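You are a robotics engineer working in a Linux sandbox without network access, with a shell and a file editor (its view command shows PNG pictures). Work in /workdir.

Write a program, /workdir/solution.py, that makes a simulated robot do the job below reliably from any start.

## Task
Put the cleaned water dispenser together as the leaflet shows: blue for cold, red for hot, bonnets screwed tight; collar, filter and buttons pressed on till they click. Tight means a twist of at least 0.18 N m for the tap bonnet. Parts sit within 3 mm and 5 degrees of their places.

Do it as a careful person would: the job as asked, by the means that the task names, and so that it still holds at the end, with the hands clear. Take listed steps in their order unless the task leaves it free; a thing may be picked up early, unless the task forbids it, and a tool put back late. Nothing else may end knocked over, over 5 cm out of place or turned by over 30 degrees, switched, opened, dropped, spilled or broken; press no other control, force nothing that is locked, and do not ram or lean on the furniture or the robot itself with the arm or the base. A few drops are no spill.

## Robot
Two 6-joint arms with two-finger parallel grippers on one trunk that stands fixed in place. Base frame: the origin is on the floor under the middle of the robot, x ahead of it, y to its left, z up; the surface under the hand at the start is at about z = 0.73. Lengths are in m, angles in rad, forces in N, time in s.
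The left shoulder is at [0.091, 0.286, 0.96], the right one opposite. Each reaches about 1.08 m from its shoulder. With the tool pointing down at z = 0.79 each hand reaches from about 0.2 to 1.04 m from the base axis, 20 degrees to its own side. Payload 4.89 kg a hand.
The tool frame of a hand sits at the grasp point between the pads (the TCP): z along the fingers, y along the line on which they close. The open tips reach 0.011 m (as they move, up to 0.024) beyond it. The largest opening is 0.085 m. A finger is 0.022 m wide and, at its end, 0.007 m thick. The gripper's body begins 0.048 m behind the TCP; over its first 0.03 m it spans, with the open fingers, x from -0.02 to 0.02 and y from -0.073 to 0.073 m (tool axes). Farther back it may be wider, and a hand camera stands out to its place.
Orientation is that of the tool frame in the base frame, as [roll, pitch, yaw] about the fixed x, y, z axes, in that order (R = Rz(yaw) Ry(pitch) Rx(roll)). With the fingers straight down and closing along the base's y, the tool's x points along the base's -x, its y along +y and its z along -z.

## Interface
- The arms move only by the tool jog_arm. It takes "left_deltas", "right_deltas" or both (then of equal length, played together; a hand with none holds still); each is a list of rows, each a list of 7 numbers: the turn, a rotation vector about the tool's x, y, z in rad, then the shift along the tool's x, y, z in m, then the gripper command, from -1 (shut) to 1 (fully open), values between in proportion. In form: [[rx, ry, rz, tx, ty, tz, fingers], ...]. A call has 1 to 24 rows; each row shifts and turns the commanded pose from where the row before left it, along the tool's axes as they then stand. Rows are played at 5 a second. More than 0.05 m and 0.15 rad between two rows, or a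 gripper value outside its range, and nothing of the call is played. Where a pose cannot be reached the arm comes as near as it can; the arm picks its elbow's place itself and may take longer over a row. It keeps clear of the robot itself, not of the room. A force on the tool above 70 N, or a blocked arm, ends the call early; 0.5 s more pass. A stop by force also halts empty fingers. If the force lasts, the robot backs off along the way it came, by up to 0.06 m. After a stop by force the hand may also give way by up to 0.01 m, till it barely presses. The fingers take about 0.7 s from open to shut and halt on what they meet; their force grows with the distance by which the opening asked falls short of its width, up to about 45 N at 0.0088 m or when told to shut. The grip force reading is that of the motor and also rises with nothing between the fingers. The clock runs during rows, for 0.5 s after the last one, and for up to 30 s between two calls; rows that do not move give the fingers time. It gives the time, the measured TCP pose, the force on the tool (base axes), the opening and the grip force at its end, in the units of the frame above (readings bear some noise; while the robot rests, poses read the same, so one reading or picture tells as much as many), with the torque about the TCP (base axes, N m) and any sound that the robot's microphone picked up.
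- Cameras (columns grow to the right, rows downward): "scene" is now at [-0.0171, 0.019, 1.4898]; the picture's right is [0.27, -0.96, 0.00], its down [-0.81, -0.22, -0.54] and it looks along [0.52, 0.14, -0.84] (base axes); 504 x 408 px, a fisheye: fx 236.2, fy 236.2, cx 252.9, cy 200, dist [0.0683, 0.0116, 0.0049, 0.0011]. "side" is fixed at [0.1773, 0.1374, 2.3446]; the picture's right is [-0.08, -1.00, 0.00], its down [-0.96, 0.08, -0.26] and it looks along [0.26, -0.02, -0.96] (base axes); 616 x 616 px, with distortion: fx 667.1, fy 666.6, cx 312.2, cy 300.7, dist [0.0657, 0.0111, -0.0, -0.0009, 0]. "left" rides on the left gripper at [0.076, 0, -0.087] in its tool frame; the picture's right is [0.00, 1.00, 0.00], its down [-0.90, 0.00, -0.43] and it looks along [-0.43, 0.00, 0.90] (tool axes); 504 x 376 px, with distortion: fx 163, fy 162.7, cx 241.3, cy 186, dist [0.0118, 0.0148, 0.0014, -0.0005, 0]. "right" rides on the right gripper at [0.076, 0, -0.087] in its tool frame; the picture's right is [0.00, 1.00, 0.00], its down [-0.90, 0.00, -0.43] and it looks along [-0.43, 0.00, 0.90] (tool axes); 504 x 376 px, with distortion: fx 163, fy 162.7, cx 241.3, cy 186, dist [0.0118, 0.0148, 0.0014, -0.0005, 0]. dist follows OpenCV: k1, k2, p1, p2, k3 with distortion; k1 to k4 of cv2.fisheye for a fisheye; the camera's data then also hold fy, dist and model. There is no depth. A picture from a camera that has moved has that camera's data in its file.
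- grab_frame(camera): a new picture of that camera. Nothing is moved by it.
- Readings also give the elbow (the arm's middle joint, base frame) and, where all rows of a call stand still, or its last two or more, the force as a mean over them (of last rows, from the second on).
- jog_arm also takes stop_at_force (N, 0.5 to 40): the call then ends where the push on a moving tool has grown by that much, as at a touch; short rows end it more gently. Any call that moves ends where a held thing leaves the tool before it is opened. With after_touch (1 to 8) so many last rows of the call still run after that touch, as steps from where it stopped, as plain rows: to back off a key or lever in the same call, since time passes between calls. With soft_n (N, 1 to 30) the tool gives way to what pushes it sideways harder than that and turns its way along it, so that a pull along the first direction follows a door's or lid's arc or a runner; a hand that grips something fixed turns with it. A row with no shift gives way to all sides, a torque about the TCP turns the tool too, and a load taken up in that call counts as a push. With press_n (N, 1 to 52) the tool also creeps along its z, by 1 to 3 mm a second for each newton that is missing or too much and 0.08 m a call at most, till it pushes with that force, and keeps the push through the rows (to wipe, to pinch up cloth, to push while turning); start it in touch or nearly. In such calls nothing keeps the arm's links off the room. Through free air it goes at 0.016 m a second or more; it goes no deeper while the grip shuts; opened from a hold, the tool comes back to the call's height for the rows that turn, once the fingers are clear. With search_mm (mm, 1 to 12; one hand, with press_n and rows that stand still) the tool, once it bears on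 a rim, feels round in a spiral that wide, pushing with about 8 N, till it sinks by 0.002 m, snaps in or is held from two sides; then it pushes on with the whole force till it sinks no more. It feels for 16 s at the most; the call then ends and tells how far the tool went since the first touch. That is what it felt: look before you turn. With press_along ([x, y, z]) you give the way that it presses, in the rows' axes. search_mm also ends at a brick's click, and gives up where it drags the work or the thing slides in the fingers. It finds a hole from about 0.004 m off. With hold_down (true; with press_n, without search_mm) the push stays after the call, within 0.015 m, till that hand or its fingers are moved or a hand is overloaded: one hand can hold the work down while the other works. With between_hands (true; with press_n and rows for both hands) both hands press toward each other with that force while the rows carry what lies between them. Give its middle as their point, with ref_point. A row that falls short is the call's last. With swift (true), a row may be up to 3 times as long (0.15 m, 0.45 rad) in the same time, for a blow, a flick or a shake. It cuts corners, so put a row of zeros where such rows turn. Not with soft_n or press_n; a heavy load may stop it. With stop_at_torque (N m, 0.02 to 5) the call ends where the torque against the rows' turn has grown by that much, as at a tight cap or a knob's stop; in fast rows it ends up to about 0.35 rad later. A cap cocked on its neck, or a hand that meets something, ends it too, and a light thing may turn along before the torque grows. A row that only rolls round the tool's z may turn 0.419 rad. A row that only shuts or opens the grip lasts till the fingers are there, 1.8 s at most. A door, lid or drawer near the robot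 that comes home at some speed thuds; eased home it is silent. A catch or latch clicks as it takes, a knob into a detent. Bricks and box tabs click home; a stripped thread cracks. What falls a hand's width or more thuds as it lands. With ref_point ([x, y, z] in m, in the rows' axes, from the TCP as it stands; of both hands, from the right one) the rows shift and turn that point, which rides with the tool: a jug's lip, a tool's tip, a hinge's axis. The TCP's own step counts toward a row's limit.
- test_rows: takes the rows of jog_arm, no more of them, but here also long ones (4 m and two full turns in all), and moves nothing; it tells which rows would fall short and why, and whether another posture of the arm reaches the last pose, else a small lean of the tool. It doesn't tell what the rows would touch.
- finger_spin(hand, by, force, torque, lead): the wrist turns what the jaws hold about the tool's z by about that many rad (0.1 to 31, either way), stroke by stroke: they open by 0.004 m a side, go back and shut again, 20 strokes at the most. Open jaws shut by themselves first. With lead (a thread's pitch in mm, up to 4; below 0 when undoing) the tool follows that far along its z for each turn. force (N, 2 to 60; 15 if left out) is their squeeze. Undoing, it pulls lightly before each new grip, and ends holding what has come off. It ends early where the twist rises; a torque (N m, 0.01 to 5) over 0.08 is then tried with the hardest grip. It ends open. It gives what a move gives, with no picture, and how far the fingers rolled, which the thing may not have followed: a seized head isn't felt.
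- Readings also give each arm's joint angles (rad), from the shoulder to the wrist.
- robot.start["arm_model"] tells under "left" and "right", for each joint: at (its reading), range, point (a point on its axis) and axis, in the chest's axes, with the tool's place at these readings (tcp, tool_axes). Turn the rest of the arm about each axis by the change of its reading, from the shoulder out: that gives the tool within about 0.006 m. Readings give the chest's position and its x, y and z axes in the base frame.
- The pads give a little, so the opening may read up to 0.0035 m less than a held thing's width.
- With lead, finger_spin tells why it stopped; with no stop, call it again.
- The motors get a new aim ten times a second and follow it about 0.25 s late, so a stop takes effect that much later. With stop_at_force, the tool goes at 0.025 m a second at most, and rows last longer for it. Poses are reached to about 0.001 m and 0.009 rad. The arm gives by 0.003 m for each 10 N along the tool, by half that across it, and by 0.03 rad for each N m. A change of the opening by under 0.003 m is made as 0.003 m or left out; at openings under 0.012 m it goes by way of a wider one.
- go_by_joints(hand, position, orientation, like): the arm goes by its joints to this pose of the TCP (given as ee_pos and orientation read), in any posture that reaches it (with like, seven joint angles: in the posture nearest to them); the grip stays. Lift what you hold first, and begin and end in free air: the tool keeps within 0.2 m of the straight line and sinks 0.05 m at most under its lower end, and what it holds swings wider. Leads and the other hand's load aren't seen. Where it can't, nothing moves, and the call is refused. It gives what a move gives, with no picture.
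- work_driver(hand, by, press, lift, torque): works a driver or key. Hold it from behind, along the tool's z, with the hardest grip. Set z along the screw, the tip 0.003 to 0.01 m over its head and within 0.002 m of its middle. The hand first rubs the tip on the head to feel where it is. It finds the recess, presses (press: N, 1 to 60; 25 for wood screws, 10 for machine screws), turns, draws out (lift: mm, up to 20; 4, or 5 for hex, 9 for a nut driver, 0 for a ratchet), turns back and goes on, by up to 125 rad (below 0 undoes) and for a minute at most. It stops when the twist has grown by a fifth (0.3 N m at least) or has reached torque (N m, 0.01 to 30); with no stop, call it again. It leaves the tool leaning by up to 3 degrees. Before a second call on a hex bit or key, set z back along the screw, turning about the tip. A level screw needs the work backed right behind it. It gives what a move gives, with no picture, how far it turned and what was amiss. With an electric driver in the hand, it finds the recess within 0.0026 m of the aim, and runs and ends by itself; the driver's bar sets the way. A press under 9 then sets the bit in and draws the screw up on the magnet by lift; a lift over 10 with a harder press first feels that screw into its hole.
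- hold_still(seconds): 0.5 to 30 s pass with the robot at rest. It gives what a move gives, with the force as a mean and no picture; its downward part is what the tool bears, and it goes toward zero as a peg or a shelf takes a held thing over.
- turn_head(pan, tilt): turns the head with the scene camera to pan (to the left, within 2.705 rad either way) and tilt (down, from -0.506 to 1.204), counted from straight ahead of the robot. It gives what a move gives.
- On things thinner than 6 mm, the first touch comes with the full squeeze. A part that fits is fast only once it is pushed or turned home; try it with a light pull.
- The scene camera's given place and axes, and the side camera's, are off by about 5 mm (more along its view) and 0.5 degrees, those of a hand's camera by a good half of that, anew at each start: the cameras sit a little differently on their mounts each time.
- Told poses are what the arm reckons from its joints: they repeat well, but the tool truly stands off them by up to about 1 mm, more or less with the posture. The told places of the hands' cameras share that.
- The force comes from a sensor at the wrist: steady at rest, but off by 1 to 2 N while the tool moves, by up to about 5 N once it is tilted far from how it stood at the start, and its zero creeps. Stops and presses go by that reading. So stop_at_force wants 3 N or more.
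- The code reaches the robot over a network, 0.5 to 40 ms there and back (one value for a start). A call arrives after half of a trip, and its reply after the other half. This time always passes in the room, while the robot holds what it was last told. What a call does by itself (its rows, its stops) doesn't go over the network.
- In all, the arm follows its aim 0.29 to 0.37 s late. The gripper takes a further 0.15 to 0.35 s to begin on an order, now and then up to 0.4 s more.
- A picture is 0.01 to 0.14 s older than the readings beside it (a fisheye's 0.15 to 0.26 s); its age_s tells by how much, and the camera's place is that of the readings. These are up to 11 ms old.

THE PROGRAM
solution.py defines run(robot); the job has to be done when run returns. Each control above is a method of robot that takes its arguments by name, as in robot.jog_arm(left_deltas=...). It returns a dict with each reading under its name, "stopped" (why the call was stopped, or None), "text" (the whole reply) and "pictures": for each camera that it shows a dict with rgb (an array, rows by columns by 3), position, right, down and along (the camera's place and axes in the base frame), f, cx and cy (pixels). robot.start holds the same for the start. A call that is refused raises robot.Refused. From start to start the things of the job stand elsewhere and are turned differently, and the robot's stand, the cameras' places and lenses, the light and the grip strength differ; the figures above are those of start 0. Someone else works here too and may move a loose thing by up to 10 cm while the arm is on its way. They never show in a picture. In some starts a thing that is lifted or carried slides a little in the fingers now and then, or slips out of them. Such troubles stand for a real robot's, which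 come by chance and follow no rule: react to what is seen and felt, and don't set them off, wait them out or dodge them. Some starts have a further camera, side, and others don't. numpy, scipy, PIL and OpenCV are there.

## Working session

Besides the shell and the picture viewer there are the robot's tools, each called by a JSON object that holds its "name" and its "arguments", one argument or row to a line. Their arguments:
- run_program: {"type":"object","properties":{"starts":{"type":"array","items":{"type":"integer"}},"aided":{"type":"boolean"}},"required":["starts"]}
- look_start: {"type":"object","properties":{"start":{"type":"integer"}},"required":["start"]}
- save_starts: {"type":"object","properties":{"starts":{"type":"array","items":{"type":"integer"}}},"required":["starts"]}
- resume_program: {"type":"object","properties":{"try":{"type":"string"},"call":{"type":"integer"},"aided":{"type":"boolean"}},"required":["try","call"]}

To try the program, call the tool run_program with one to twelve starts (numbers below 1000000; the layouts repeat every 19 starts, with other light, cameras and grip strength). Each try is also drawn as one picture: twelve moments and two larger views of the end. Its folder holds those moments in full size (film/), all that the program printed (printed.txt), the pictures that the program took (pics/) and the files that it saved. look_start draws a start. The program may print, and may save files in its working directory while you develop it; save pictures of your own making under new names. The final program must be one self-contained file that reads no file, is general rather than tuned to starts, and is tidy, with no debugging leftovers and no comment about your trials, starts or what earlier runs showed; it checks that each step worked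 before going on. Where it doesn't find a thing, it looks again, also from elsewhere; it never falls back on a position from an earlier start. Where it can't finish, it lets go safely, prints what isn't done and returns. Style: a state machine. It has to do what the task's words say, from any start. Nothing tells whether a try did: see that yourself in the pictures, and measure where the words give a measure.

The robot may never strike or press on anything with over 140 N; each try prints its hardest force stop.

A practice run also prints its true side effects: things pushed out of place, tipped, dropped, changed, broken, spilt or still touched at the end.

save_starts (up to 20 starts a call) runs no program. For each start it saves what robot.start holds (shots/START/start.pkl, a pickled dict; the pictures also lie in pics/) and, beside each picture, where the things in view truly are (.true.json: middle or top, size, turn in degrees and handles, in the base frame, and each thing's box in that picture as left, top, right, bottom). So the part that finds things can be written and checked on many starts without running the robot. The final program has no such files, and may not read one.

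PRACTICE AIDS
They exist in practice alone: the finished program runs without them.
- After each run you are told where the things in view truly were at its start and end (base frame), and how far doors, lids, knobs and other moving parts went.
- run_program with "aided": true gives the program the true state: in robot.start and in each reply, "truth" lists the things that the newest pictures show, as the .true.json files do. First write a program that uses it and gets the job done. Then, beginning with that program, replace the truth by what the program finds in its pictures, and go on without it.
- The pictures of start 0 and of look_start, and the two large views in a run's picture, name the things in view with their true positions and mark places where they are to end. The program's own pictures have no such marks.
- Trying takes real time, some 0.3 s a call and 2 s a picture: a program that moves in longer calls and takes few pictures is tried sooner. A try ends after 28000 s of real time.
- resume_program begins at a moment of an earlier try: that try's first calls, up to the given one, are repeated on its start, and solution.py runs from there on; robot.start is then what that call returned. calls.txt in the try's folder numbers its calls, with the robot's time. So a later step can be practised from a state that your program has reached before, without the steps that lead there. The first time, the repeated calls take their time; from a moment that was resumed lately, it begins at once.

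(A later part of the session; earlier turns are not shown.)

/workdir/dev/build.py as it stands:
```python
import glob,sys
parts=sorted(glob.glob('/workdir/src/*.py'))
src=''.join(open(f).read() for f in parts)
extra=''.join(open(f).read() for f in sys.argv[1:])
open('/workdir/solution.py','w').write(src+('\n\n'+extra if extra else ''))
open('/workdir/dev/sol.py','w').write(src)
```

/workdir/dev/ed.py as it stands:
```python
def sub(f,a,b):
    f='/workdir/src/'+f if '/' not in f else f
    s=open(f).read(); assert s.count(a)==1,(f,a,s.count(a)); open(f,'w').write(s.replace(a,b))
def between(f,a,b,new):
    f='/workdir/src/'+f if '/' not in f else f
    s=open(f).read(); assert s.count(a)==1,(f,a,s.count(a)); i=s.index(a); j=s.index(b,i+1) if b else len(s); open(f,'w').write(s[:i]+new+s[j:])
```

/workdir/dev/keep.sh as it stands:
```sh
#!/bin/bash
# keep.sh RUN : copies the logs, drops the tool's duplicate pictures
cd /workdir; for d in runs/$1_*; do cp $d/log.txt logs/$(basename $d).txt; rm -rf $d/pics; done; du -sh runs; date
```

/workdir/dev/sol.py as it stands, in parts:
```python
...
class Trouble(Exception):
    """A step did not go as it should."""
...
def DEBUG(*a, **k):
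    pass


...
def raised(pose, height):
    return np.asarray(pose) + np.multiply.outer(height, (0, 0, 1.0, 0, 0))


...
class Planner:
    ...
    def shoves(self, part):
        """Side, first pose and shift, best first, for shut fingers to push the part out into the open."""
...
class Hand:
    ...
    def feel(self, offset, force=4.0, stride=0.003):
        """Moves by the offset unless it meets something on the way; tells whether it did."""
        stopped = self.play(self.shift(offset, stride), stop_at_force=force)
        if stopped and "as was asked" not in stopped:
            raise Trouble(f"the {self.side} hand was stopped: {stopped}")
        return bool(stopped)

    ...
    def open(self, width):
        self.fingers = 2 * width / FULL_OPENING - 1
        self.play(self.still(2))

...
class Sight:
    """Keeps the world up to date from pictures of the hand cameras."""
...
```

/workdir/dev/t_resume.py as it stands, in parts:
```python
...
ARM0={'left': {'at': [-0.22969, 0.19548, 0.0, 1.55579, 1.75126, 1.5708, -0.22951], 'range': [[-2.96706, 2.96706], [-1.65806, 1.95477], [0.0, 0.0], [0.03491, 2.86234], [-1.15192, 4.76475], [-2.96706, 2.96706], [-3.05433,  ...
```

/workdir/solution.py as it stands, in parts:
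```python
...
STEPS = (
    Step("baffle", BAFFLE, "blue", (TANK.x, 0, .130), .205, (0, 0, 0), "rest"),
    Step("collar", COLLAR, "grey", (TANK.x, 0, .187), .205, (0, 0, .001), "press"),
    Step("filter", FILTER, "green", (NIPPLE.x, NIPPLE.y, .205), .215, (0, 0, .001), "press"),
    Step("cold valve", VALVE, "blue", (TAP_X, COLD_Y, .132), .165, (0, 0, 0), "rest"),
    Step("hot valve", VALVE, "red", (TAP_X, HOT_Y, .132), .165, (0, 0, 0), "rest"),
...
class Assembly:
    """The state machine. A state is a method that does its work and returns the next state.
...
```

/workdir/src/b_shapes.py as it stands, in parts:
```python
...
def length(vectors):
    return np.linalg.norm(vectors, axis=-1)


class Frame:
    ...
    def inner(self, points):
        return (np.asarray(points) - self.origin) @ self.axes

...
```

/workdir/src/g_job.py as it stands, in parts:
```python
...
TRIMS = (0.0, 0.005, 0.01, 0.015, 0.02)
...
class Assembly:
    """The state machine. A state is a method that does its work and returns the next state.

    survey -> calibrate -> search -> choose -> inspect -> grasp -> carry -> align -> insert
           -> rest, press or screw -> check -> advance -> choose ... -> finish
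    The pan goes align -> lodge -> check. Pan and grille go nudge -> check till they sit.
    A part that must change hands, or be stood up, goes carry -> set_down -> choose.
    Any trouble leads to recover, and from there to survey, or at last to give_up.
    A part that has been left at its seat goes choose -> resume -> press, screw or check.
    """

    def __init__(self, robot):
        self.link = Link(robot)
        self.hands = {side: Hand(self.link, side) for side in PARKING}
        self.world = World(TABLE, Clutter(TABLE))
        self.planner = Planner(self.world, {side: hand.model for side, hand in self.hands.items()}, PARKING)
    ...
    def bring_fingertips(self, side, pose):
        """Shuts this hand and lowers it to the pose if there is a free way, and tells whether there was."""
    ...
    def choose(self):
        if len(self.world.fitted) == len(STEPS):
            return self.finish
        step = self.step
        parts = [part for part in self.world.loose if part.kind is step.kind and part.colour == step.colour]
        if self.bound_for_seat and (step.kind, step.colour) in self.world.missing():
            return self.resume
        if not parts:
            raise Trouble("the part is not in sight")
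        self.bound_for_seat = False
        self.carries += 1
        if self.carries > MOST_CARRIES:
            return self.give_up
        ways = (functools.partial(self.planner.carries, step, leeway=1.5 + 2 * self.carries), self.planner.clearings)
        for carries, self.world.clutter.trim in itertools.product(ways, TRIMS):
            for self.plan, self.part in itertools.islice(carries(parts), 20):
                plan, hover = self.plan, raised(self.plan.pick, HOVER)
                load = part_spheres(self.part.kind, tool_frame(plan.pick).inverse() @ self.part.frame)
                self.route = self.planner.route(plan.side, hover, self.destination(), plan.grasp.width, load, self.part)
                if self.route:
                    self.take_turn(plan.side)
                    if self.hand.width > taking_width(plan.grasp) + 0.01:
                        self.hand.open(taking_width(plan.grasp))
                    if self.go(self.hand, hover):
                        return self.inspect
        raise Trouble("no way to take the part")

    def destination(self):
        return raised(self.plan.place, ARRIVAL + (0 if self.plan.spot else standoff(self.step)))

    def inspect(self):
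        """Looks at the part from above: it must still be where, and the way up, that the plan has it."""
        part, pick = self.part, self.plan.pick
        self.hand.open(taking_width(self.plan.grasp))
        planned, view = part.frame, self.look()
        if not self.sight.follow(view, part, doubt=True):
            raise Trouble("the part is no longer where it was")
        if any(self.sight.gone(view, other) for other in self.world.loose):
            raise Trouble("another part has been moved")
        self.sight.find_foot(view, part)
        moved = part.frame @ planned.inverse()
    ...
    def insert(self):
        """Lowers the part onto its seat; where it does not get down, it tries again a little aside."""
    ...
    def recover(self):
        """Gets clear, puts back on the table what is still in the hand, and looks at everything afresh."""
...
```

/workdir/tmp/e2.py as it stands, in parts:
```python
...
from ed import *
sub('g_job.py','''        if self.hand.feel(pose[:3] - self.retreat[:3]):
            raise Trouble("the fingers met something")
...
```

```bash
cd /workdir; cat dev/t_pan.py | cut -c1-300 | head -30; cat dev/t_resume.py | cut -c1-300 | head; tail -30 runs/043_start202/solution.py | cut -c1-260; grep -n -i "left the tool" runs/039_start207/calls.txt runs/040_start203/calls.txt | cut -c1-200; head -3 runs/039_start207/calls.txt | cut -c1-200
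```

```text
def run(robot):
    t=T(robot); w=t.world
    for h in t.hands: t.park(h)
    for step in STEPS[-2:]:
        part=[p for p in w.loose if p.kind is step.kind][0]; n=step.kind.name
        for leg in range(2):
            c,_=next(t.P.carries(step,[part])); h=c.side; H=t.hands[h]; print(c)
            H.open(taking_width(c.grasp)); t.go(h,raised(c.pick,.06),H.width,None,part); t.snap(h,f'{n}{leg}_hover')
            H.move([raised(c.pick,.015)]); H.settle(raised(c.pick,.008)); print('  touch',H.feel(-.008*UP)); t.st(h,'at'); print('  err',(H.pose-c.pick)*1e3)
            t.snap(h,f'{n}{leg}_at'); H.shut(); t.st(h,'shut'); t.tr(h,n)
            load=part_spheres(step.kind,H.frame.inverse()@part.frame); H.rise(.06); t.tr(h,n); t.snap(h,f'{n}{leg}_held')
            up=.02 if c.spot else standoff(step)
            t.go(h,raised(c.place,up+.007),H.width,load,part); H.settle(raised(c.place,up)); t.st(h,'over'); t.tr(h,n); t.snap(h,f'{n}{leg}_over')
            print('  touch',H.feel(-(up+.002)*UP,stride=.002)); t.st(h,'down'); t.tr(h,n)
            H.open(leaving_width(c.grasp)); t.st(h,'open'); t.tr(h,n); H.rise(.02); t.tr(h,n,'disp'); t.snap(h,f'{n}{leg}_done')
            if c.spot: part.frame=c.spot; H.rise(.04)
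            else: w.loose.remove(part); w.fitted.append(step)
            t.park(h)
            if not c.spot: break
    w.fitted.pop()
    h,pose=t.P.nudges(w.dispenser.outer((.144+.016+.025+.005,0,.030)),.024)[0]; H=t.hands[h]
    H.shut(); t.go(h,raised(pose,.02),0); H.move([pose],.006); t.st(h,'before'); t.snap(h,'push0')
    for k in range(6):
        print('  touch',H.feel(-.004*w.dispenser.axes[:,0],stride=.001)); t.st(h,'push'); t.tr(h,'grille','pan')
    H.play(H.shift(.01*w.dispenser.axes[:,0])); H.rise(.02); t.snap(h,'push1'); t.tr(h,'grille','pan','disp'); w.fitted.append(STEPS[-1]); t.park(h)
_old_init=Link.__init__
def _init(s,robot):
    _old_init(s,robot)
    if 'arm_model' not in robot.start:
        robot.start['arm_model']=ARM0
    s.reply=robot.hold_still(seconds=0.5)
Link.__init__=_init
ARM0={'left': {'at': [-0.22969, 0.19548, 0.0, 1.55579, 1.75126, 1.5708, -0.22951], 'range': [[-2.96706, 2.96706], [-1.65806, 1.95477], [0.0, 0.0], [0.03491, 2.86234], [-1.15192, 4.76475], [-2.96706, 2.96706], [-3.05433, 3.05433]], 'point': [[0.06, 0.42, 0.0], [0.0914, 0.2856, 0.0], [0.0914, 0.2856, 
import numpy as np
from scipy.spatial.transform import Rotation
def run(robot):
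    r=robot.start
    def pan():
        return [(t['centre'],t['yaw']) for t in robot.grab_frame(camera='scene')['truth'] if 'pan' in t['name'] or 'disp' in t['name']]
    print(pan())
    for k in range(9):
        R=Rotation.from_euler('xyz',r['left_orientation']).as_matrix()
        d=R.T@np.array([0.001,0.00002,0])
        r=robot.jog_arm(left_deltas=[[0,0,0,*d,-1],[0,0,0,0,0,0,-1],[0,0,0,0,0,0,-1]])
        print(k,r['left_ee_pos'],r['left_force'],r['left_wrist_torque'],pan())
1 0.2 s test_rows
2 3.9 s jog_arm
3 4.0 s test_rows
```

```bash
cd /workdir; cat > tmp/e.py <<'E'
import sys; sys.path.insert(0,'dev')
from ed import *
sub('g_job.py','''                        return self.inspect
        raise Trouble("no way to take the part")
''','''                        return self.inspect
        self.part = parts[0]
        return self.shove

    def shove(self):
        """The part lies where the fingers cannot get round it, so they push it out into the open."""
        for self.world.clutter.trim in TRIMS[:3]:
            for side, pose, shift in itertools.islice(self.planner.shoves(self.part), 8):
                if self.bring_fingertips(side, pose):
                    DEBUG("shove", side, np.degrees(pose[3:]), self.world.dispenser.inner(pose[:3]) * 1e3, shift @ self.world.dispenser.axes * 1e3)
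                    self.hand.feel(shift)
                    self.hand.feel(-0.005 * shift / length(shift))
                    self.retreat = raised(self.hand.pose, 0.02)
                    return self.recover
        raise Trouble("no way to take the part")
''')
sub('g_job.py','''    Any trouble leads''','''    A part that cannot be taken where it lies goes choose -> shove -> recover.
    Any trouble leads''')
E
python tmp/e.py; grep -n "^61[0-9] " runs/040_start203/calls.txt; grep -n "stop\|left" runs/039_start207/calls.txt | head; wc -l runs/039_start207/calls.txt; sed -n 1,400p runs/039_start207/calls.txt | awk '{print $1,$2,$4}' | tr '\n' ';' | cut -c1-6000
```

```text
610:610 1167.2 s jog_arm
611:611 1167.3 s grab_frame
612:612 1168.6 s jog_arm
613:613 1170.6 s jog_arm
614:614 1170.6 s grab_frame
615:615 1172.6 s jog_arm
616:616 1172.7 s test_rows
617:617 1178.2 s jog_arm
618:618 1179.9 s jog_arm
619:619 1179.9 s grab_frame
550 runs/039_start207/calls.txt
1 0.2 test_rows;2 3.9 jog_arm;3 4.0 test_rows;4 8.3 jog_arm;5 8.3 grab_frame;6 8.4 test_rows;7 12.3 jog_arm;8 12.3 grab_frame;9 12.4 test_rows;10 17.9 jog_arm;11 18.8 jog_arm;12 18.8 grab_frame;13 18.9 test_rows;14 22.6 jog_arm;15 22.6 grab_frame;16 22.7 test_rows;17 28.2 jog_arm;18 29.1 jog_arm;19 29.1 grab_frame;20 29.2 test_rows;21 33.1 jog_arm;22 33.1 grab_frame;23 33.2 test_rows;24 38.1 jog_arm;25 38.1 test_rows;26 41.0 jog_arm;27 41.0 grab_frame;28 41.1 test_rows;29 45.1 jog_arm;30 45.1 grab_frame;31 45.1 test_rows;32 50.7 jog_arm;33 51.6 jog_arm;34 51.6 grab_frame;35 51.6 test_rows;36 55.6 jog_arm;37 55.6 grab_frame;38 55.6 test_rows;39 61.2 jog_arm;40 62.1 jog_arm;41 62.1 grab_frame;42 62.1 test_rows;43 66.1 jog_arm;44 66.1 grab_frame;45 68.5 test_rows;46 73.4 jog_arm;47 73.4 grab_frame;48 73.5 test_rows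;49 78.0 jog_arm;50 78.0 grab_frame;51 78.2 test_rows;52 82.7 jog_arm;53 82.7 grab_frame;54 82.8 test_rows;55 88.3 jog_arm;56 91.3 jog_arm;57 91.3 test_rows;58 96.8 jog_arm;59 99.8 jog_arm;60 99.8 grab_frame;61 99.9 test_rows;62 104.4 jog_arm;63 104.4 grab_frame;64 104.6 test_rows;65 109.1 jog_arm;66 109.1 grab_frame;67 124.8 jog_arm;68 124.9 test_rows;69 130.4 jog_arm;70 133.3 jog_arm;71 134.4 jog_arm;72 134.4 grab_frame;73 136.1 jog_arm;74 138.1 jog_arm;75 140.2 jog_arm;76 142.3 jog_arm;77 144.4 jog_arm;78 146.6 jog_arm;79 146.6 grab_frame;80 148.0 jog_arm;81 149.7 jog_arm;82 151.8 jog_arm;83 151.8 test_rows;84 157.3 jog_arm;85 158.9 jog_arm;86 158.9 grab_frame;87 161.3 jog_arm;88 166.8 jog_arm;89 171.5 jog_arm;90 171.5 grab_frame;91 173.1 jog_arm;92 176.0 jog_arm;93 176.0 grab_frame;94 177.1 test_rows;95 182.6 jog_arm;96 184.7 jog_arm;97 186.8 jog_arm;98 186.9 test_rows;99 192.4 jog_arm;100 194.7 jog_arm;101 195.8 jog_arm;102 195.8 grab_frame;103 197.4 jog_arm;104 199.6 jog_arm;105 201.7 jog_arm;106 201.7 grab_frame;107 203.1 jog_arm;108 204.8 jog_arm;109 206.9 jog_arm;110 206.9 test_rows;111 212.4 jog_arm;112 213.8 jog_arm;113 213.8 grab_frame;114 216.2 jog_arm;115 218.3 jog_arm;116 221.9 jog_arm;117 223.4 jog_arm;118 225.3 jog_arm;119 227.1 jog_arm;120 229.0 jog_arm;121 230.6 jog_arm;122 232.3 jog_arm;123 234.0 jog_arm;124 235.7 jog_arm;125 237.6 jog_arm;126 237.7 grab_frame;127 238.7 test_rows;128 244.2 jog_arm;129 246.4 jog_arm;130 246.5 test_rows;131 252.0 jog_arm;132 255.1 jog_arm;133 256.6 jog_arm;134 256.6 grab_frame;135 258.2 jog_arm;136 260.4 jog_arm;137 260.4 grab_frame;138 261.7 jog_arm;139 263.4 jog_arm;140 265.6 jog_arm;141 265.6 test_rows;142 270.1 jog_arm;143 270.1 grab_frame;144 272.6 jog_arm;145 274.7 jog_arm;146 276.9 jog_arm;147 283.1 jog_arm;148 284.4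 jog_arm;149 285.9 jog_arm;150 287.8 jog_arm;151 289.4 jog_arm;152 291.3 jog_arm;153 293.0 jog_arm;154 294.7 jog_arm;155 296.4 jog_arm;156 298.1 jog_arm;157 300.1 jog_arm;158 300.1 grab_frame;159 300.6 test_rows;160 302.9 jog_arm;161 302.9 grab_frame;162 304.1 test_rows;163 309.6 jog_arm;164 312.1 jog_arm;165 312.2 test_rows;166 317.8 jog_arm;167 321.9 jog_arm;168 323.6 jog_arm;169 323.6 grab_frame;170 325.2 jog_arm;171 327.4 jog_arm;172 329.5 jog_arm;173 331.6 jog_arm;174 333.7 jog_arm;175 333.7 grab_frame;176 335.1 jog_arm;177 336.8 jog_arm;178 338.9 jog_arm;179 339.0 test_rows;180 341.8 jog_arm;181 341.9 test_rows;182 347.4 jog_arm;183 350.1 jog_arm;184 352.2 jog_arm;185 354.3 jog_arm;186 354.4 test_rows;187 357.3 jog_arm;188 357.3 grab_frame;189 357.4 test_rows;190 360.7 jog_arm;191 360.7 grab_frame;192 360.8 test_rows;193 366.3 jog_arm;194 367.2 jog_arm;195 367.2 grab_frame;196 367.3 test_rows;197 370.2 jog_arm;198 370.2 grab_frame;199 370.2 test_rows;200 375.8 jog_arm;201 376.7 jog_arm;202 376.7 grab_frame;203 376.8 test_rows;204 380.1 jog_arm;205 380.1 grab_frame;206 380.1 test_rows;207 384.7 jog_arm;208 384.7 test_rows;209 387.6 jog_arm;210 387.6 grab_frame;211 387.7 test_rows;212 391.0 jog_arm;213 391.0 grab_frame;214 391.1 test_rows;215 396.6 jog_arm;216 397.5 jog_arm;217 397.5 grab_frame;218 397.6 test_rows;219 400.5 jog_arm;220 400.5 grab_frame;221 400.5 test_rows;222 406.1 jog_arm;223 407.0 jog_arm;224 407.0 grab_frame;225 407.0 test_rows;226 410.4 jog_arm;227 410.4 grab_frame;228 420.4 test_rows;229 424.7 jog_arm;230 425.8 jog_arm;231 426.9 jog_arm;232 426.9 test_rows;233 430.1 jog_arm;234 430.1 grab_frame;235 430.1 test_rows;236 432.9 jog_arm;237 432.9 grab_frame;238 432.9 test_rows;239 438.4 jog_arm;240 439.4 jog_arm;241 439.4 grab_frame;242 439.4 test_rows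;243 443.1 jog_arm;244 443.1 grab_frame;245 443.2 test_rows;246 448.7 jog_arm;247 449.6 jog_arm;248 449.6 grab_frame;249 449.7 test_rows;250 452.4 jog_arm;251 452.4 grab_frame;252 452.5 test_rows;253 457.6 jog_arm;254 457.6 test_rows;255 460.8 jog_arm;256 460.8 grab_frame;257 460.8 test_rows;258 463.5 jog_arm;259 463.6 grab_frame;260 463.6 test_rows;261 469.1 jog_arm;262 470.0 jog_arm;263 470.1 grab_frame;264 470.1 test_rows;265 473.8 jog_arm;266 473.8 grab_frame;267 473.9 test_rows;268 479.4 jog_arm;269 480.3 jog_arm;270 480.4 grab_frame;271 480.4 test_rows;272 483.1 jog_arm;273 483.1 grab_frame;274 493.6 test_rows;275 498.7 jog_arm;276 499.8 jog_arm;277 500.9 jog_arm;278 501.0 test_rows;279 504.1 jog_arm;280 504.1 grab_frame;281 504.1 test_rows;282 508.1 jog_arm;283 508.1 grab_frame;284 508.1 test_rows;285 513.6 jog_arm;286 514.5 jog_arm;287 514.6 grab_frame;288 514.6 test_rows;289 518.3 jog_arm;290 518.4 grab_frame;291 518.4 test_rows;292 523.9 jog_arm;293 524.8 jog_arm;294 524.8 grab_frame;295 524.9 test_rows;296 528.8 jog_arm;297 528.8 grab_frame;298 528.9 test_rows;299 533.6 jog_arm;300 533.6 test_rows;301 536.5 jog_arm;302 536.6 grab_frame;303 536.6 test_rows;304 540.5 jog_arm;305 540.5 grab_frame;306 540.6 test_rows;307 546.1 jog_arm;308 547.0 jog_arm;309 547.0 grab_frame;310 547.1 test_rows;311 551.0 jog_arm;312 551.0 grab_frame;313 551.1 test_rows;314 556.6 jog_arm;315 557.5 jog_arm;316 557.5 grab_frame;317 557.6 test_rows;318 561.5 jog_arm;319 561.5 grab_frame;320 572.0 test_rows;321 576.9 jog_arm;322 578.0 jog_arm;323 579.1 jog_arm
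```

```bash
cd /workdir; awk '$2>1712 && $2<1730' runs/040_start203/calls.txt; python - <<'E'
s=open('dev/t_resume.py').read()
i=s.index('ARM0='); line=s[i:s.index('\n',i)]
open('dev/t_from.py','w').write('''
# ---- practice only: go on from a later step
'''+line+'''
_oi=Assembly.__init__
def _init(self,robot):
    robot.start.setdefault('arm_model',ARM0); _oi(self,robot); self.world.fitted=list(STEPS[:@N@])
Assembly.__init__=_init
''')
E
cat > dev/from.sh <<'E'
#!/bin/bash
cd /workdir; sed "s/@N@/$1/" dev/t_from.py > tmp/from.py; python dev/build.py dev/t_dbg.py tmp/from.py $2; python -c "import ast;ast.parse(open('solution.py').read())"
E
sh dev/from.sh 10; tail -5 solution.py | cut -c1-200
```

```text
895 1712.1 s jog_arm
896 1712.1 s grab_frame
897 1714.1 s jog_arm
898 1714.2 s test_rows
899 1718.5 s jog_arm
900 1718.6 s test_rows
901 1724.0 s jog_arm
902 1726.0 s jog_arm
903 1728.0 s jog_arm
904 1729.0 s jog_arm
905 1729.1 s test_rows
ARM0={'left': {'at': [-0.22969, 0.19548, 0.0, 1.55579, 1.75126, 1.5708, -0.22951], 'range': [[-2.96706, 2.96706], [-1.65806, 1.95477], [0.0, 0.0], [0.03491, 2.86234], [-1.15192, 4.76475], [-2.96706, 2
_oi=Assembly.__init__
def _init(self,robot):
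    robot.start.setdefault('arm_model',ARM0); _oi(self,robot); self.world.fitted=list(STEPS[:10])
Assembly.__init__=_init
```

{"name": "resume_program", "arguments": {
  "try": "040_start203",
  "call": 904
}}

```text
start 203: the program crashed; ended at 1729 s after 0 calls; force stops 0; side effects: none; picture: runs/044_start203/film.png
truly, at the start (base frame, m): tank baffle middle [0.81, -0.297, 0.756], turned -29.0 degrees; tap valve middle [0.719, 0.245, 0.759], turned -164.0 degrees; tap spring middle [0.925, -0.299, 0.742], turned 134.0 degrees; tap valve middle [0.581, 0.006, 0.759], turned 135.0 degrees; tap spring middle [0.713, -0.294, 0.742], turned -79.0 degrees; drip pan middle [0.807, -0.155, 0.742], turned 157.0 degrees; drip grille middle [0.845, 0.388, 0.741], turned 97.0 degrees; bottle collar middle [0.623, 0.368, 0.758], turned 57.0 degrees; air filter middle [0.602, 0.134, 0.743], turned -136.0 degrees; tap bonnet middle [0.92, 0.253, 0.74], turned -110.0 degrees; tap button middle [0.921, -0.221, 0.738], turned 129.0 degrees; tap bonnet middle [0.965, 0.086, 0.74], turned 57.0 degrees; tap button middle [0.797, 0.267, 0.738], turned 159.0 degrees; leaflet middle [0.488, -0.239, 0.863], turned 89.0 degrees; desk water dispenser middle [0.78, 0.05, 0.837], turned 90.0 degrees
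truly, at the end (base frame, m): tank baffle middle [0.734, 0.051, 0.886], turned 126.0 degrees; tap valve middle [0.88, 0.015, 0.891], turned 43.0 degrees; tap spring middle [0.88, 0.086, 0.888], turned 101.0 degrees; tap valve middle [0.88, 0.085, 0.891], turned 157.0 degrees; tap spring middle [0.88, 0.016, 0.888], turned 90.0 degrees; drip pan middle [0.807, -0.155, 0.742], turned 157.0 degrees; drip grille middle [0.845, 0.388, 0.741], turned 97.0 degrees; bottle collar middle [0.733, 0.05, 0.945], turned -104.0 degrees; air filter middle [0.805, 0.122, 0.948], turned 83.0 degrees; tap bonnet middle [0.88, 0.015, 0.895], turned -112.0 degrees; tap button middle [0.88, 0.015, 0.919], turned 62.0 degrees; tap bonnet middle [0.88, 0.085, 0.895], turned -33.0 degrees; tap button middle [0.703, 0.153, 0.742], turned 180.0 degrees; leaflet middle [0.488, -0.239, 0.863], turned 89.0 degrees
Traceback (most recent call last):
  File "solution.py", line 2231, in run
    try: _run(robot)
         ~~~~^^^^^^^
  File "solution.py", line 2164, in run
    Assembly(robot).run()
    ~~~~~~~~~~~~~~~~~~~^^
  File "solution.py", line 1652, in run
    state = state()
  File "solution.py", line 1725, in survey
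    for pose in survey_poses(side, self.troubles) for view in self.look_from([(side, pose)])]
                                                              ~~~~~~~~~~~~~~^^^^^^^^^^^^^^^^
  File "solution.py", line 1716, in look_from
    if self.go(self.hand, pose):
       ~~~~~~~^^^^^^^^^^^^^^^^^
  File "solution.py", line 1680, in go
    way = self.way(hand, goal)
  File "solution.py", line 1673, in way
    way = self.planner.route(hand.side, hand.pose, goal, hand.width, load, self.part if load is not None else None)
  File "solution.py", line 841, in route
    ends = self.examine(side, [start, goal], opening, load, without)[0] - 0.001
           ~~~~~~~~~~~~^^^^^^^^^^^^^^^^^^^^^^^^^^^^^^^^^^^^^^^^^^^^^
  File "solution.py", line 626, in examine
    gaps = self.world.gaps(centres.reshape(-1, 3), np.tile(radii, len(batch)), without)
  File "solution.py", line 321, in gaps
    self.from_things(points, without, radii + horizon)) - radii)
    ~~~~~~~~~~~~~~~~^^^^^^^^^^^^^^^^^^^^^^^^^^^^^^^^^^
  File "solution.py", line 307, in from_things
    for kind, frame in self.bodies(without):
                       ~~~~~~~~~~~^^^^^^^^^
  File "solution.py", line 294, in bodies
    + [(step.kind, self.seat(step)) for step in self.fitted])
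                   ~~~~~~~~~^^^^^^
  File "solution.py", line 281, in seat
    return self.dispenser @ Frame.level(*step.seat)
           ~~~~~~~~~~~~~~~^~~~~~~~~~~~~~~~~~~~~~~~~
TypeError: unsupported operand type(s) for @: 'NoneType' and 'Frame'
```

```bash
cd /workdir; python - <<'E'
s=open('dev/t_from.py').read()
s=s.replace("; self.world.fitted=list(STEPS[:@N@])","")+'''_fd=Sight.find_dispenser
def _find(self,views):
    _fd(self,views); self.world.fitted=self.world.fitted or list(STEPS[:@N@])
Sight.find_dispenser=_find
'''
open('dev/t_from.py','w').write(s)
E
sh dev/from.sh 10
```

```text
(no output)
```

{"name": "resume_program", "arguments": {
  "try": "040_start203",
  "call": 904
}}

```text
start 203: the program ran to its end; ended at 2885 s after 626 calls; force stops 0; side effects: none; picture: runs/045_start203/film.png
truly, at the start (base frame, m): tank baffle middle [0.81, -0.297, 0.756], turned -29.0 degrees; tap valve middle [0.719, 0.245, 0.759], turned -164.0 degrees; tap spring middle [0.925, -0.299, 0.742], turned 134.0 degrees; tap valve middle [0.581, 0.006, 0.759], turned 135.0 degrees; tap spring middle [0.713, -0.294, 0.742], turned -79.0 degrees; drip pan middle [0.807, -0.155, 0.742], turned 157.0 degrees; drip grille middle [0.845, 0.388, 0.741], turned 97.0 degrees; bottle collar middle [0.623, 0.368, 0.758], turned 57.0 degrees; air filter middle [0.602, 0.134, 0.743], turned -136.0 degrees; tap bonnet middle [0.92, 0.253, 0.74], turned -110.0 degrees; tap button middle [0.921, -0.221, 0.738], turned 129.0 degrees; tap bonnet middle [0.965, 0.086, 0.74], turned 57.0 degrees; tap button middle [0.797, 0.267, 0.738], turned 159.0 degrees; leaflet middle [0.488, -0.239, 0.863], turned 89.0 degrees; desk water dispenser middle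 [0.78, 0.05, 0.837], turned 90.0 degrees
truly, at the end (base frame, m): tap valve middle [0.88, 0.085, 0.891], turned 157.0 degrees; drip pan middle [0.879, 0.051, 0.746], turned -90.0 degrees; drip grille middle [0.88, 0.049, 0.76], turned 90.0 degrees; bottle collar middle [0.733, 0.05, 0.945], turned -104.0 degrees; air filter middle [0.805, 0.122, 0.948], turned 83.0 degrees; tap bonnet middle [0.88, 0.015, 0.895], turned -112.0 degrees; tap button middle [0.88, 0.015, 0.919], turned 62.0 degrees; tap bonnet middle [0.88, 0.085, 0.895], turned -33.0 degrees; tap button middle [0.88, 0.085, 0.919], turned 164.0 degrees; leaflet middle [0.488, -0.239, 0.863], turned 89.0 degrees
hot button: it slipped out of the fingers
hot button: it slipped out of the fingers
grille: it slipped out of the fingers
grille: it slipped out of the fingers
grille: it slipped out of the fingers
The dispenser is put together.
```

```bash
cd /workdir; sh dev/keep.sh 045; cut -c1-220 logs/045_start203.txt
```

```text
545M	runs
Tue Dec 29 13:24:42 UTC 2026
   calibrated 0.76
   calibrated 0.72
SEARCHED t 1830 views 18 parts 3 D err None ['gri 0.88', 'pan 0.72', 'but 0.49'] {'left': array([-0.9,  2.4, -0.9,  0.3,  1.3, -4.7]), 'right': array([-0.3,  2.1, -4.8,  1.3,  0.2, -1.2])} [array([ 17.9,  26.9, 498.1]), 
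   shove left [-90.  -28.6] [ -1.6 119.6  28.5] [-170.    0.    0.]
   in shove call 34 pic 18 at t 1865 D [-168.3  120.    28.1] w 0.0 []
   dispenser [0.3 0.1 0. ] -0.01 842 0.73
SEARCHED t 1940 views 12 parts 3 D err None ['gri 0.75', 'pan 0.74', 'but90 0.69'] {'left': array([-0.9,  2.4, -0.9,  0.3,  1.3, -4.7]), 'right': array([-0.3,  2.1, -4.8,  1.3,  0.2, -1.2])} [array([ 17.9,  26.9, 498.1])
hot button t 1957 cpu 17 right cost 4.3 lean 60 -30 SPOT button [59.7 13.2] tilt 90 -> [55. 25.] tilt 0 w 24
   follow [-1.5  3.7  0. ] 27 0.81 err None 
hot button t 1961 cpu 18 right cost 4.4 lean 60 -30 SPOT button [59.5 13.5] tilt 90 -> [55. 25.] tilt 0 w 24
   follow [0.3 0.4 0. ] 27 0.96 err None 
   follow [-0.  -0.4  0. ] 32 1.0 err None 
hot button t 2014 cpu 19 left cost 0.8 lean 10 10 
   follow [ 2.6 -0.2  0. ] 26 0.96 err None 
   socket 0.94 1.55
hot button t 2031 cpu 31 left cost 4.2 lean 45 -45 SPOT button [55.2 25. ] tilt 180 -> [54.6 24.3] tilt 90 w 24
   follow [-0.1  0.1  0. ] 25 1.0 err None 
   socket -0.99 0.58
   follow [-0.3  0.   0. ] 31 1.0 err None 
hot button: it slipped out of the fingers
   in grasp call 90 pic 36 at t 2044 D [-169.4  201.1   66.8] w 0.0 []
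   dispenser [ 0.  -0.1  0. ] 0.01 820 0.64
SEARCHED t 2113 views 12 parts 3 D err None ['pan 0.71', 'gri 0.64', 'but90 0.80'] {'left': array([-0.9,  2.4, -0.9,  0.3,  1.3, -4.7]), 'right': array([-0.3,  2.1, -4.8,  1.3,  0.2, -1.2])} [array([ 17.9,  26.9, 498.1])
hot button t 2132 cpu 38 right cost 3.2 lean 45 -45 SPOT button [56.  25.2] tilt 90 -> [50. 10.] tilt 0 w 24
   follow [-1.2  3.5  0. ] 26 0.92 err None 
   follow [ 0.4 -0.6  0. ] 31 0.81 err None 
hot button: it slipped out of the fingers
   in carry call 128 pic 50 at t 2158 D [-326.   153.9  122.6] w 0.0 ['heard: thud']
   dispenser [0.3 0.  0. ] 0.01 899 0.66
SEARCHED t 2227 views 12 parts 3 D err None ['but 0.80', 'gri 0.77', 'pan 0.68'] {'left': array([-0.9,  2.4, -0.9,  0.3,  1.3, -4.7]), 'right': array([-0.3,  2.1, -4.8,  1.3,  0.2, -1.2])} [array([ 17.9,  26.9, 498.1]), 
hot button t 2240 cpu 43 left cost 1.3 lean 20 20 
   follow [0.7 0.3 0. ] 26 1.0 err None 
   socket 0.98 0.08
   follow [0.1 0.3 0. ] 32 1.0 err None 
   dispenser [-0.2  0.   0. ] 0.0 32 0.84
   down 7.9 [ 0.3 -0.5  0.4]
   search stopped in row 5 (left hand): it sank and bears again, or is held from two sides; the commanded pose is now the measured one
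   down 1.3 [ 0.3 -0.4  1.4]
   snap at 15
   dispenser [-2.2  0.4  0. ] 0.13 90 0.92
   seated 16 0.85
drip pan t 2319 cpu 45 right cost 0.6 lean 0 0 SPOT pan [ 81.  -15.3] tilt 0 -> [50. 25.] tilt 0 w 58
   follow [-3.7 -0.9  0. ] 141 0.98 err None 
   follow [-0.2  0.3  0. ] 160 0.9 err None 
drip pan t 2373 cpu 50 left cost 0.6 lean -45 -45 
   follow [3.3 1.4 0. ] 68 1.0 err None 
   follow [-1.4 -0.9  0. ] 34 1.0 err None 
   dipped [152.8  68.   20. ] [-1.  -2.8  0.4]
   rail [152.7  76.7  19.7] [-0.9 -3.9  0.4]
   down 1.0 [152.5  76.3  10.7] [-0.5 -2.4  0.6]
   slid [145.4   1.2   4.4] [-0.2 -2.8  0.6]
   dispenser [ 0.3 -0.2  0. ] 0.01 88 0.72
   seated [-0.4 -0.2  0. ] 107 0.93
grille t 2439 cpu 52 left cost 0.8 lean 0 0 SPOT grille [84.7 38.8] tilt 0 -> [60. 30.] tilt 0 w 14
   follow [-2.1 -0.   0. ] 96 0.99 err None 
   follow [-0.2  0.2  0. ] 107 1.0 err None 
grille: it slipped out of the fingers
   in carry call 233 pic 73 at t 2454 D [-134.3  250.5   54.8] w 0.0 ['heard: snap']
   dispenser [ 1.3 -0.1  0. ] -0.01 791 0.62
SEARCHED t 2520 views 12 parts 1 D err None ['gri 0.86'] {'left': array([-0.9,  2.4, -0.9,  0.3,  1.3, -4.7]), 'right': array([-0.3,  2.1, -4.8,  1.3,  0.2, -1.2])} [array([ 17.9,  26.9, 498.1]), array([ 20.2,  28.1, 503
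grille t 2539 cpu 57 left cost 1.4 lean 55 55 
   follow [-0.1  1.7  0. ] 103 1.0 err None 
   follow [-0.4 -0.1  0. ] 117 1.0 err None 
grille: it slipped out of the fingers
   in carry call 267 pic 87 at t 2556 D [141.9 244.2 124.6] w 0.0191 ['heard: snap']
   dispenser [ 0.4 -0.1  0. ] -0.02 877 0.68
SEARCHED t 2625 views 12 parts 1 D err None ['gri 0.68'] {'left': array([-0.9,  2.4, -0.9,  0.3,  1.3, -4.7]), 'right': array([-0.3,  2.1, -4.8,  1.3,  0.2, -1.2])} [array([ 17.9,  26.9, 498.1]), array([ 20.2,  28.1, 503
grille t 2646 cpu 62 left cost 1.6 lean 55 55 
   follow [-0.8  2.2  0. ] 102 1.0 err None 
   follow [-0.3  0.   0. ] 117 1.0 err None 
grille: it slipped out of the fingers
   in carry call 303 pic 101 at t 2665 D [164.6  81.6  77.3] w 0.0223 ['heard: snap']
   dispenser [0.2 0.  0. ] -0.02 830 0.74
SEARCHED t 2741 views 12 parts 1 D err None ['gri 0.50'] {'left': array([-0.9,  2.4, -0.9,  0.3,  1.3, -4.7]), 'right': array([-0.3,  2.1, -4.8,  1.3,  0.2, -1.2])} [array([ 17.9,  26.9, 498.1]), array([ 20.2,  28.1, 503
grille t 2762 cpu 66 left cost 1.7 lean 55 55 
   follow [-2.   1.6  0. ] 76 1.0 err None 
   follow [-0.4 -1.3  0. ] 87 1.0 err None 
   down 0.6 [-0.8 -3.2  0.9]
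   nudged (0, np.float64(1.0), 0) 0.003 left False [-100.  -40.] 0.0 2.6
   nudged (0, np.float64(-1.0), 0) 0.0 right False [ 80. -40.] 0.0 0.8
   nudged (1, 0, 0) 0.004 left False [90. 60.] 0.0 5.1
   dispenser [-0.5  0.   0. ] 0.0 45 0.93
   seated [-1.8 -0.   0. ] 107 107 1.0 0.44
The dispenser is put together.
```

View /workdir/runs/045_start203/film.png

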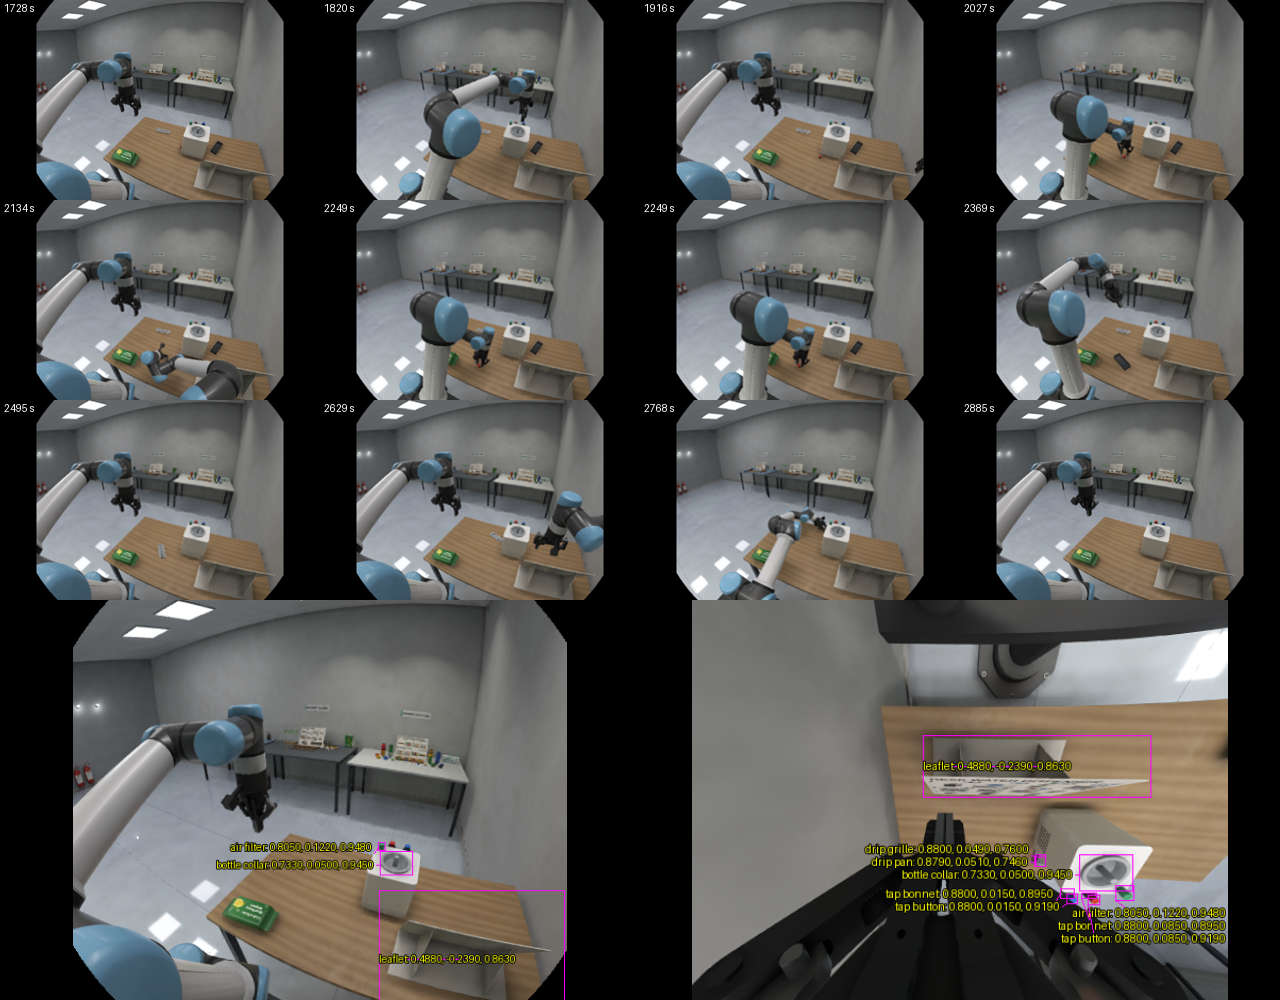

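```bash
cd /workdir; ls logs | tr '\n' ' '; echo; for d in runs/0[2-4]*; do n=$(grep -c "slipped" $d/printed.txt); f=$(grep -c "Not done" $d/printed.txt); echo -n "$(basename $d):$n/$f "; done; echo; grep -h -A1 "slipped" logs/*.txt | grep " in " | sed 's/call.*D \[/[/' | cut -c1-80
```

```text
025_start114.txt 025_start118.txt 025_start122.txt 025_start123.txt 025_start127.txt 025_start134.txt 025_start135.txt 025_start136.txt 025_start140.txt 025_start143.txt 025_start147.txt 025_start148.txt 026_start152.txt 026_start153.txt 026_start154.txt 026_start155.txt 026_start156.txt 026_start157.txt 026_start158.txt 026_start159.txt 026_start160.txt 026_start161.txt 026_start162.txt 026_start163.txt 027_start164.txt 027_start165.txt 027_start166.txt 027_start167.txt 027_start168.txt 027_start169.txt 027_start170.txt 027_start171.txt 027_start172.txt 027_start173.txt 027_start174.txt 027_start175.txt 029_start156.txt 029_start158.txt 029_start159.txt 029_start165.txt 029_start166.txt 029_start173.txt 029_start174.txt 029_start175.txt 038_start118.txt 038_start179.txt 038_start193.txt 038_start196.txt 040_start199.txt 040_start202.txt 040_start203.txt 040_start207.txt 040_start210.txt 045_start203.txt 
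020_start10:0/0 020_start11:0/0 020_start2:0/0 020_start3:0/0 020_start4:0/0 020_start5:0/0 020_start8:0/0 020_start9:0/0 021_start0:0/0 021_start3:0/0 022_start0:0/0 022_start3:0/1 022_start4:0/1 023_start100:/ 023_start101:/ 023_start106:/ 023_start107:/ 023_start108:/ 023_start109:/ 023_start110:/ 023_start111:/ 023_start112:/ 023_start95:/ 023_start98:/ 023_start99:/ 024_start114:/ 024_start115:/ 024_start116:/ 024_start117:/ 024_start118:/ 024_start121:/ 024_start122:/ 024_start123:/ 024_start124:/ 024_start127:/ 024_start128:/ 024_start129:/ 026_start152:0/0 026_start153:0/0 026_start154:0/0 026_start155:0/0 026_start156:0/0 026_start157:0/0 026_start158:3/0 026_start159:0/0 026_start160:0/0 026_start161:0/0 026_start162:0/0 026_start163:0/0 027_start164:0/0 027_start165:0/0 027_start166:0/0 027_start167:0/0 027_start168:0/0 027_start169:0/0 027_start170:0/0 027_start171:0/0 027_start172:0/0 027_start173:0/0 027_start174:0/0 027_start175:2/1 029_start156:0/0 029_start158:0/0 029_start159:0/0 029_start165:0/0 029_start166:0/0 029_start173:0/0 029_start174:0/0 029_start175:0/0 030_start176:1/0 030_start177:1/0 030_start178:1/0 030_start179:1/0 030_start180:0/0 030_start181:1/0 030_start182:0/0 030_start183:0/0 030_start184:1/1 030_start185:2/0 030_start186:0/0 030_start187:0/0 038_start118:1/1 039_start199:0/0 039_start200:1/0 039_start201:0/0 039_start202:0/0 039_start203:1/0 039_start204:0/0 039_start205:0/0 039_start206:0/0 039_start207:1/1 039_start208:2/0 039_start209:0/0 039_start210:0/0 040_start199:0/0 040_start202:2/0 040_start203:4/1 040_start207:1/0 040_start210:1/0 041_start202:0/0 042_start202:0/0 043_start202:0/0 044_start203:0/0 045_start203:5/0 
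   in grasp [145.6 274.7  66.7] w 0.0 ['heard: snap']
   in grasp [ 25.8 431.5  63.9] w 0.0272 ['heard: snap']
   in carry [ 61.1 241.3 274.7] w 0.0 ['heard: thud']
   in carry [ 19.4 341.1 139.4] w 0.0 ['heard: thud']
   in grasp [-131.6  -21.7   74.9] w 0.0 ['heard: snap']
   in carry [ 201.4 -421.5  256.7] w 0.0 ['heard: thud']
   in carry [ -61.1 -216.4  317.2] w 0.0 ['heard: thud']
   in grasp [-183.3  148.8   67.4] w 0.0 ['heard: snap']
   in carry [109.4 284.1  89.5] w 0.0 ['heard: snap']
   in carry [ 79.6 232.   91.1] w 0.0396 ['heard: snap']
   in grasp [ 195.6 -293.8   76.7] w 0.0 ['heard: snap']
   in carry [-164.4  365.6  184.4] w 0.0 []
   in carry [  21.2 -122.6  283.8] w 0.0 ['heard: thud']
   in carry [109.  225.4  96.2] w 0.0 ['heard: snap']
   in grasp [-123.   394.7   96.2] w 0.0 []
   in grasp [ 157.7 -135.2   69.4] w 0.0 ['heard: snap']
   in carry [ 73.3  47.7 285.8] w 0.0 ['heard: snap']
   in grasp [-133.7  284.6   98.7] w 0.0 []
   in carry [ 177.6 -167.6  136.2] w 0.0 ['heard: snap']
   in carry [-107.2  423.5  239. ] w 0.0 ['heard: thud']
   in carry [102.9 134.2 318.5] w 0.0 ['heard: thud']
   in carry [-113.8   11.8  289.2] w 0.0 ['heard: thud']
   in carry [-172.2  174.1   97.3] w 0.0 ['heard: thud']
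   in carry [ 87.6 160.5 277.8] w 0.0 ['heard: thud']
   in carry [-35.1 172.8 306.9] w 0.0 ['heard: thud']
   in carry [ 111.2 -258.2  157.4] w 0.0 ['heard: snap']
   in carry [ 127.7 -254.3  134.4] w 0.0 ['heard: snap']
   in grasp [-169.4  201.1   66.8] w 0.0 []
   in carry [-326.   153.9  122.6] w 0.0 ['heard: thud']
   in carry [-134.3  250.5   54.8] w 0.0 ['heard: snap']
   in carry [141.9 244.2 124.6] w 0.0191 ['heard: snap']
   in carry [164.6  81.6  77.3] w 0.0223 ['heard: snap']grep: runs/023_start100/printed.txt: No such file or directory
grep: runs/023_start100/printed.txt: No such file or directory
grep: runs/023_start101/printed.txt: No such file or directory
grep: runs/023_start101/printed.txt: No such file or directory
grep: runs/023_start106/printed.txt: No such file or directory
grep: runs/023_start106/printed.txt: No such file or directory
grep: runs/023_start107/printed.txt: No such file or directory
grep: runs/023_start107/printed.txt: No such file or directory
grep: runs/023_start108/printed.txt: No such file or directory
grep: runs/023_start108/printed.txt: No such file or directory
grep: runs/023_start109/printed.txt: No such file or directory
grep: runs/023_start109/printed.txt: No such file or directory
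grep: runs/023_start110/printed.txt: No such file or directory
grep: runs/023_start110/printed.txt: No such file or directory
grep: runs/023_start111/printed.txt: No such file or directory
grep: runs/023_start111/printed.txt: No such file or directory
grep: runs/023_start112/printed.txt: No such file or directory
grep: runs/023_start112/printed.txt: No such file or directory
grep: runs/023_start95/printed.txt: No such file or directory
grep: runs/023_start95/printed.txt: No such file or directory
grep: runs/023_start98/printed.txt: No such file or directory
grep: runs/023_start98/printed.txt: No such file or directory
grep: runs/023_start99/printed.txt: No such file or directory
grep: runs/023_start99/printed.txt: No such file or directory
grep: runs/024_start114/printed.txt: No such file or directory
grep: runs/024_start114/printed.txt: No such file or directory
grep: runs/024_start115/printed.txt: No such file or directory
grep: runs/024_start115/printed.txt: No such file or directory
grep: runs/024_start116/printed.txt: No such file or directory
grep: runs/024_start116/printed.txt: No such file or directory
grep: runs/024_start117/printed.txt: No such file or directory
grep: runs/024_start117/printed.txt: No such file or directory
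grep: runs/024_start118/printed.txt: No such file or directory
grep: runs/024_start118/printed.txt: No such file or directory
grep: runs/024_start121/printed.txt: No such file or directory
grep: runs/024_start121/printed.txt: No such file or directory
grep: runs/024_start122/printed.txt: No such file or directory
grep: runs/024_start122/printed.txt: No such file or directory
grep: runs/024_start123/printed.txt: No such file or directory
grep: runs/024_start123/printed.txt: No such file or directory
grep: runs/024_start124/printed.txt: No such file or directory
grep: runs/024_start124/printed.txt: No such file or directory
grep: runs/024_start127/printed.txt: No such file or directory
grep: runs/024_start127/printed.txt: No such file or directory
grep: runs/024_start128/printed.txt: No such file or directory
grep: runs/024_start128/printed.txt: No such file or directory
grep: runs/024_start129/printed.txt: No such file or directory
grep: runs/024_start129/printed.txt: No such file or directory
```

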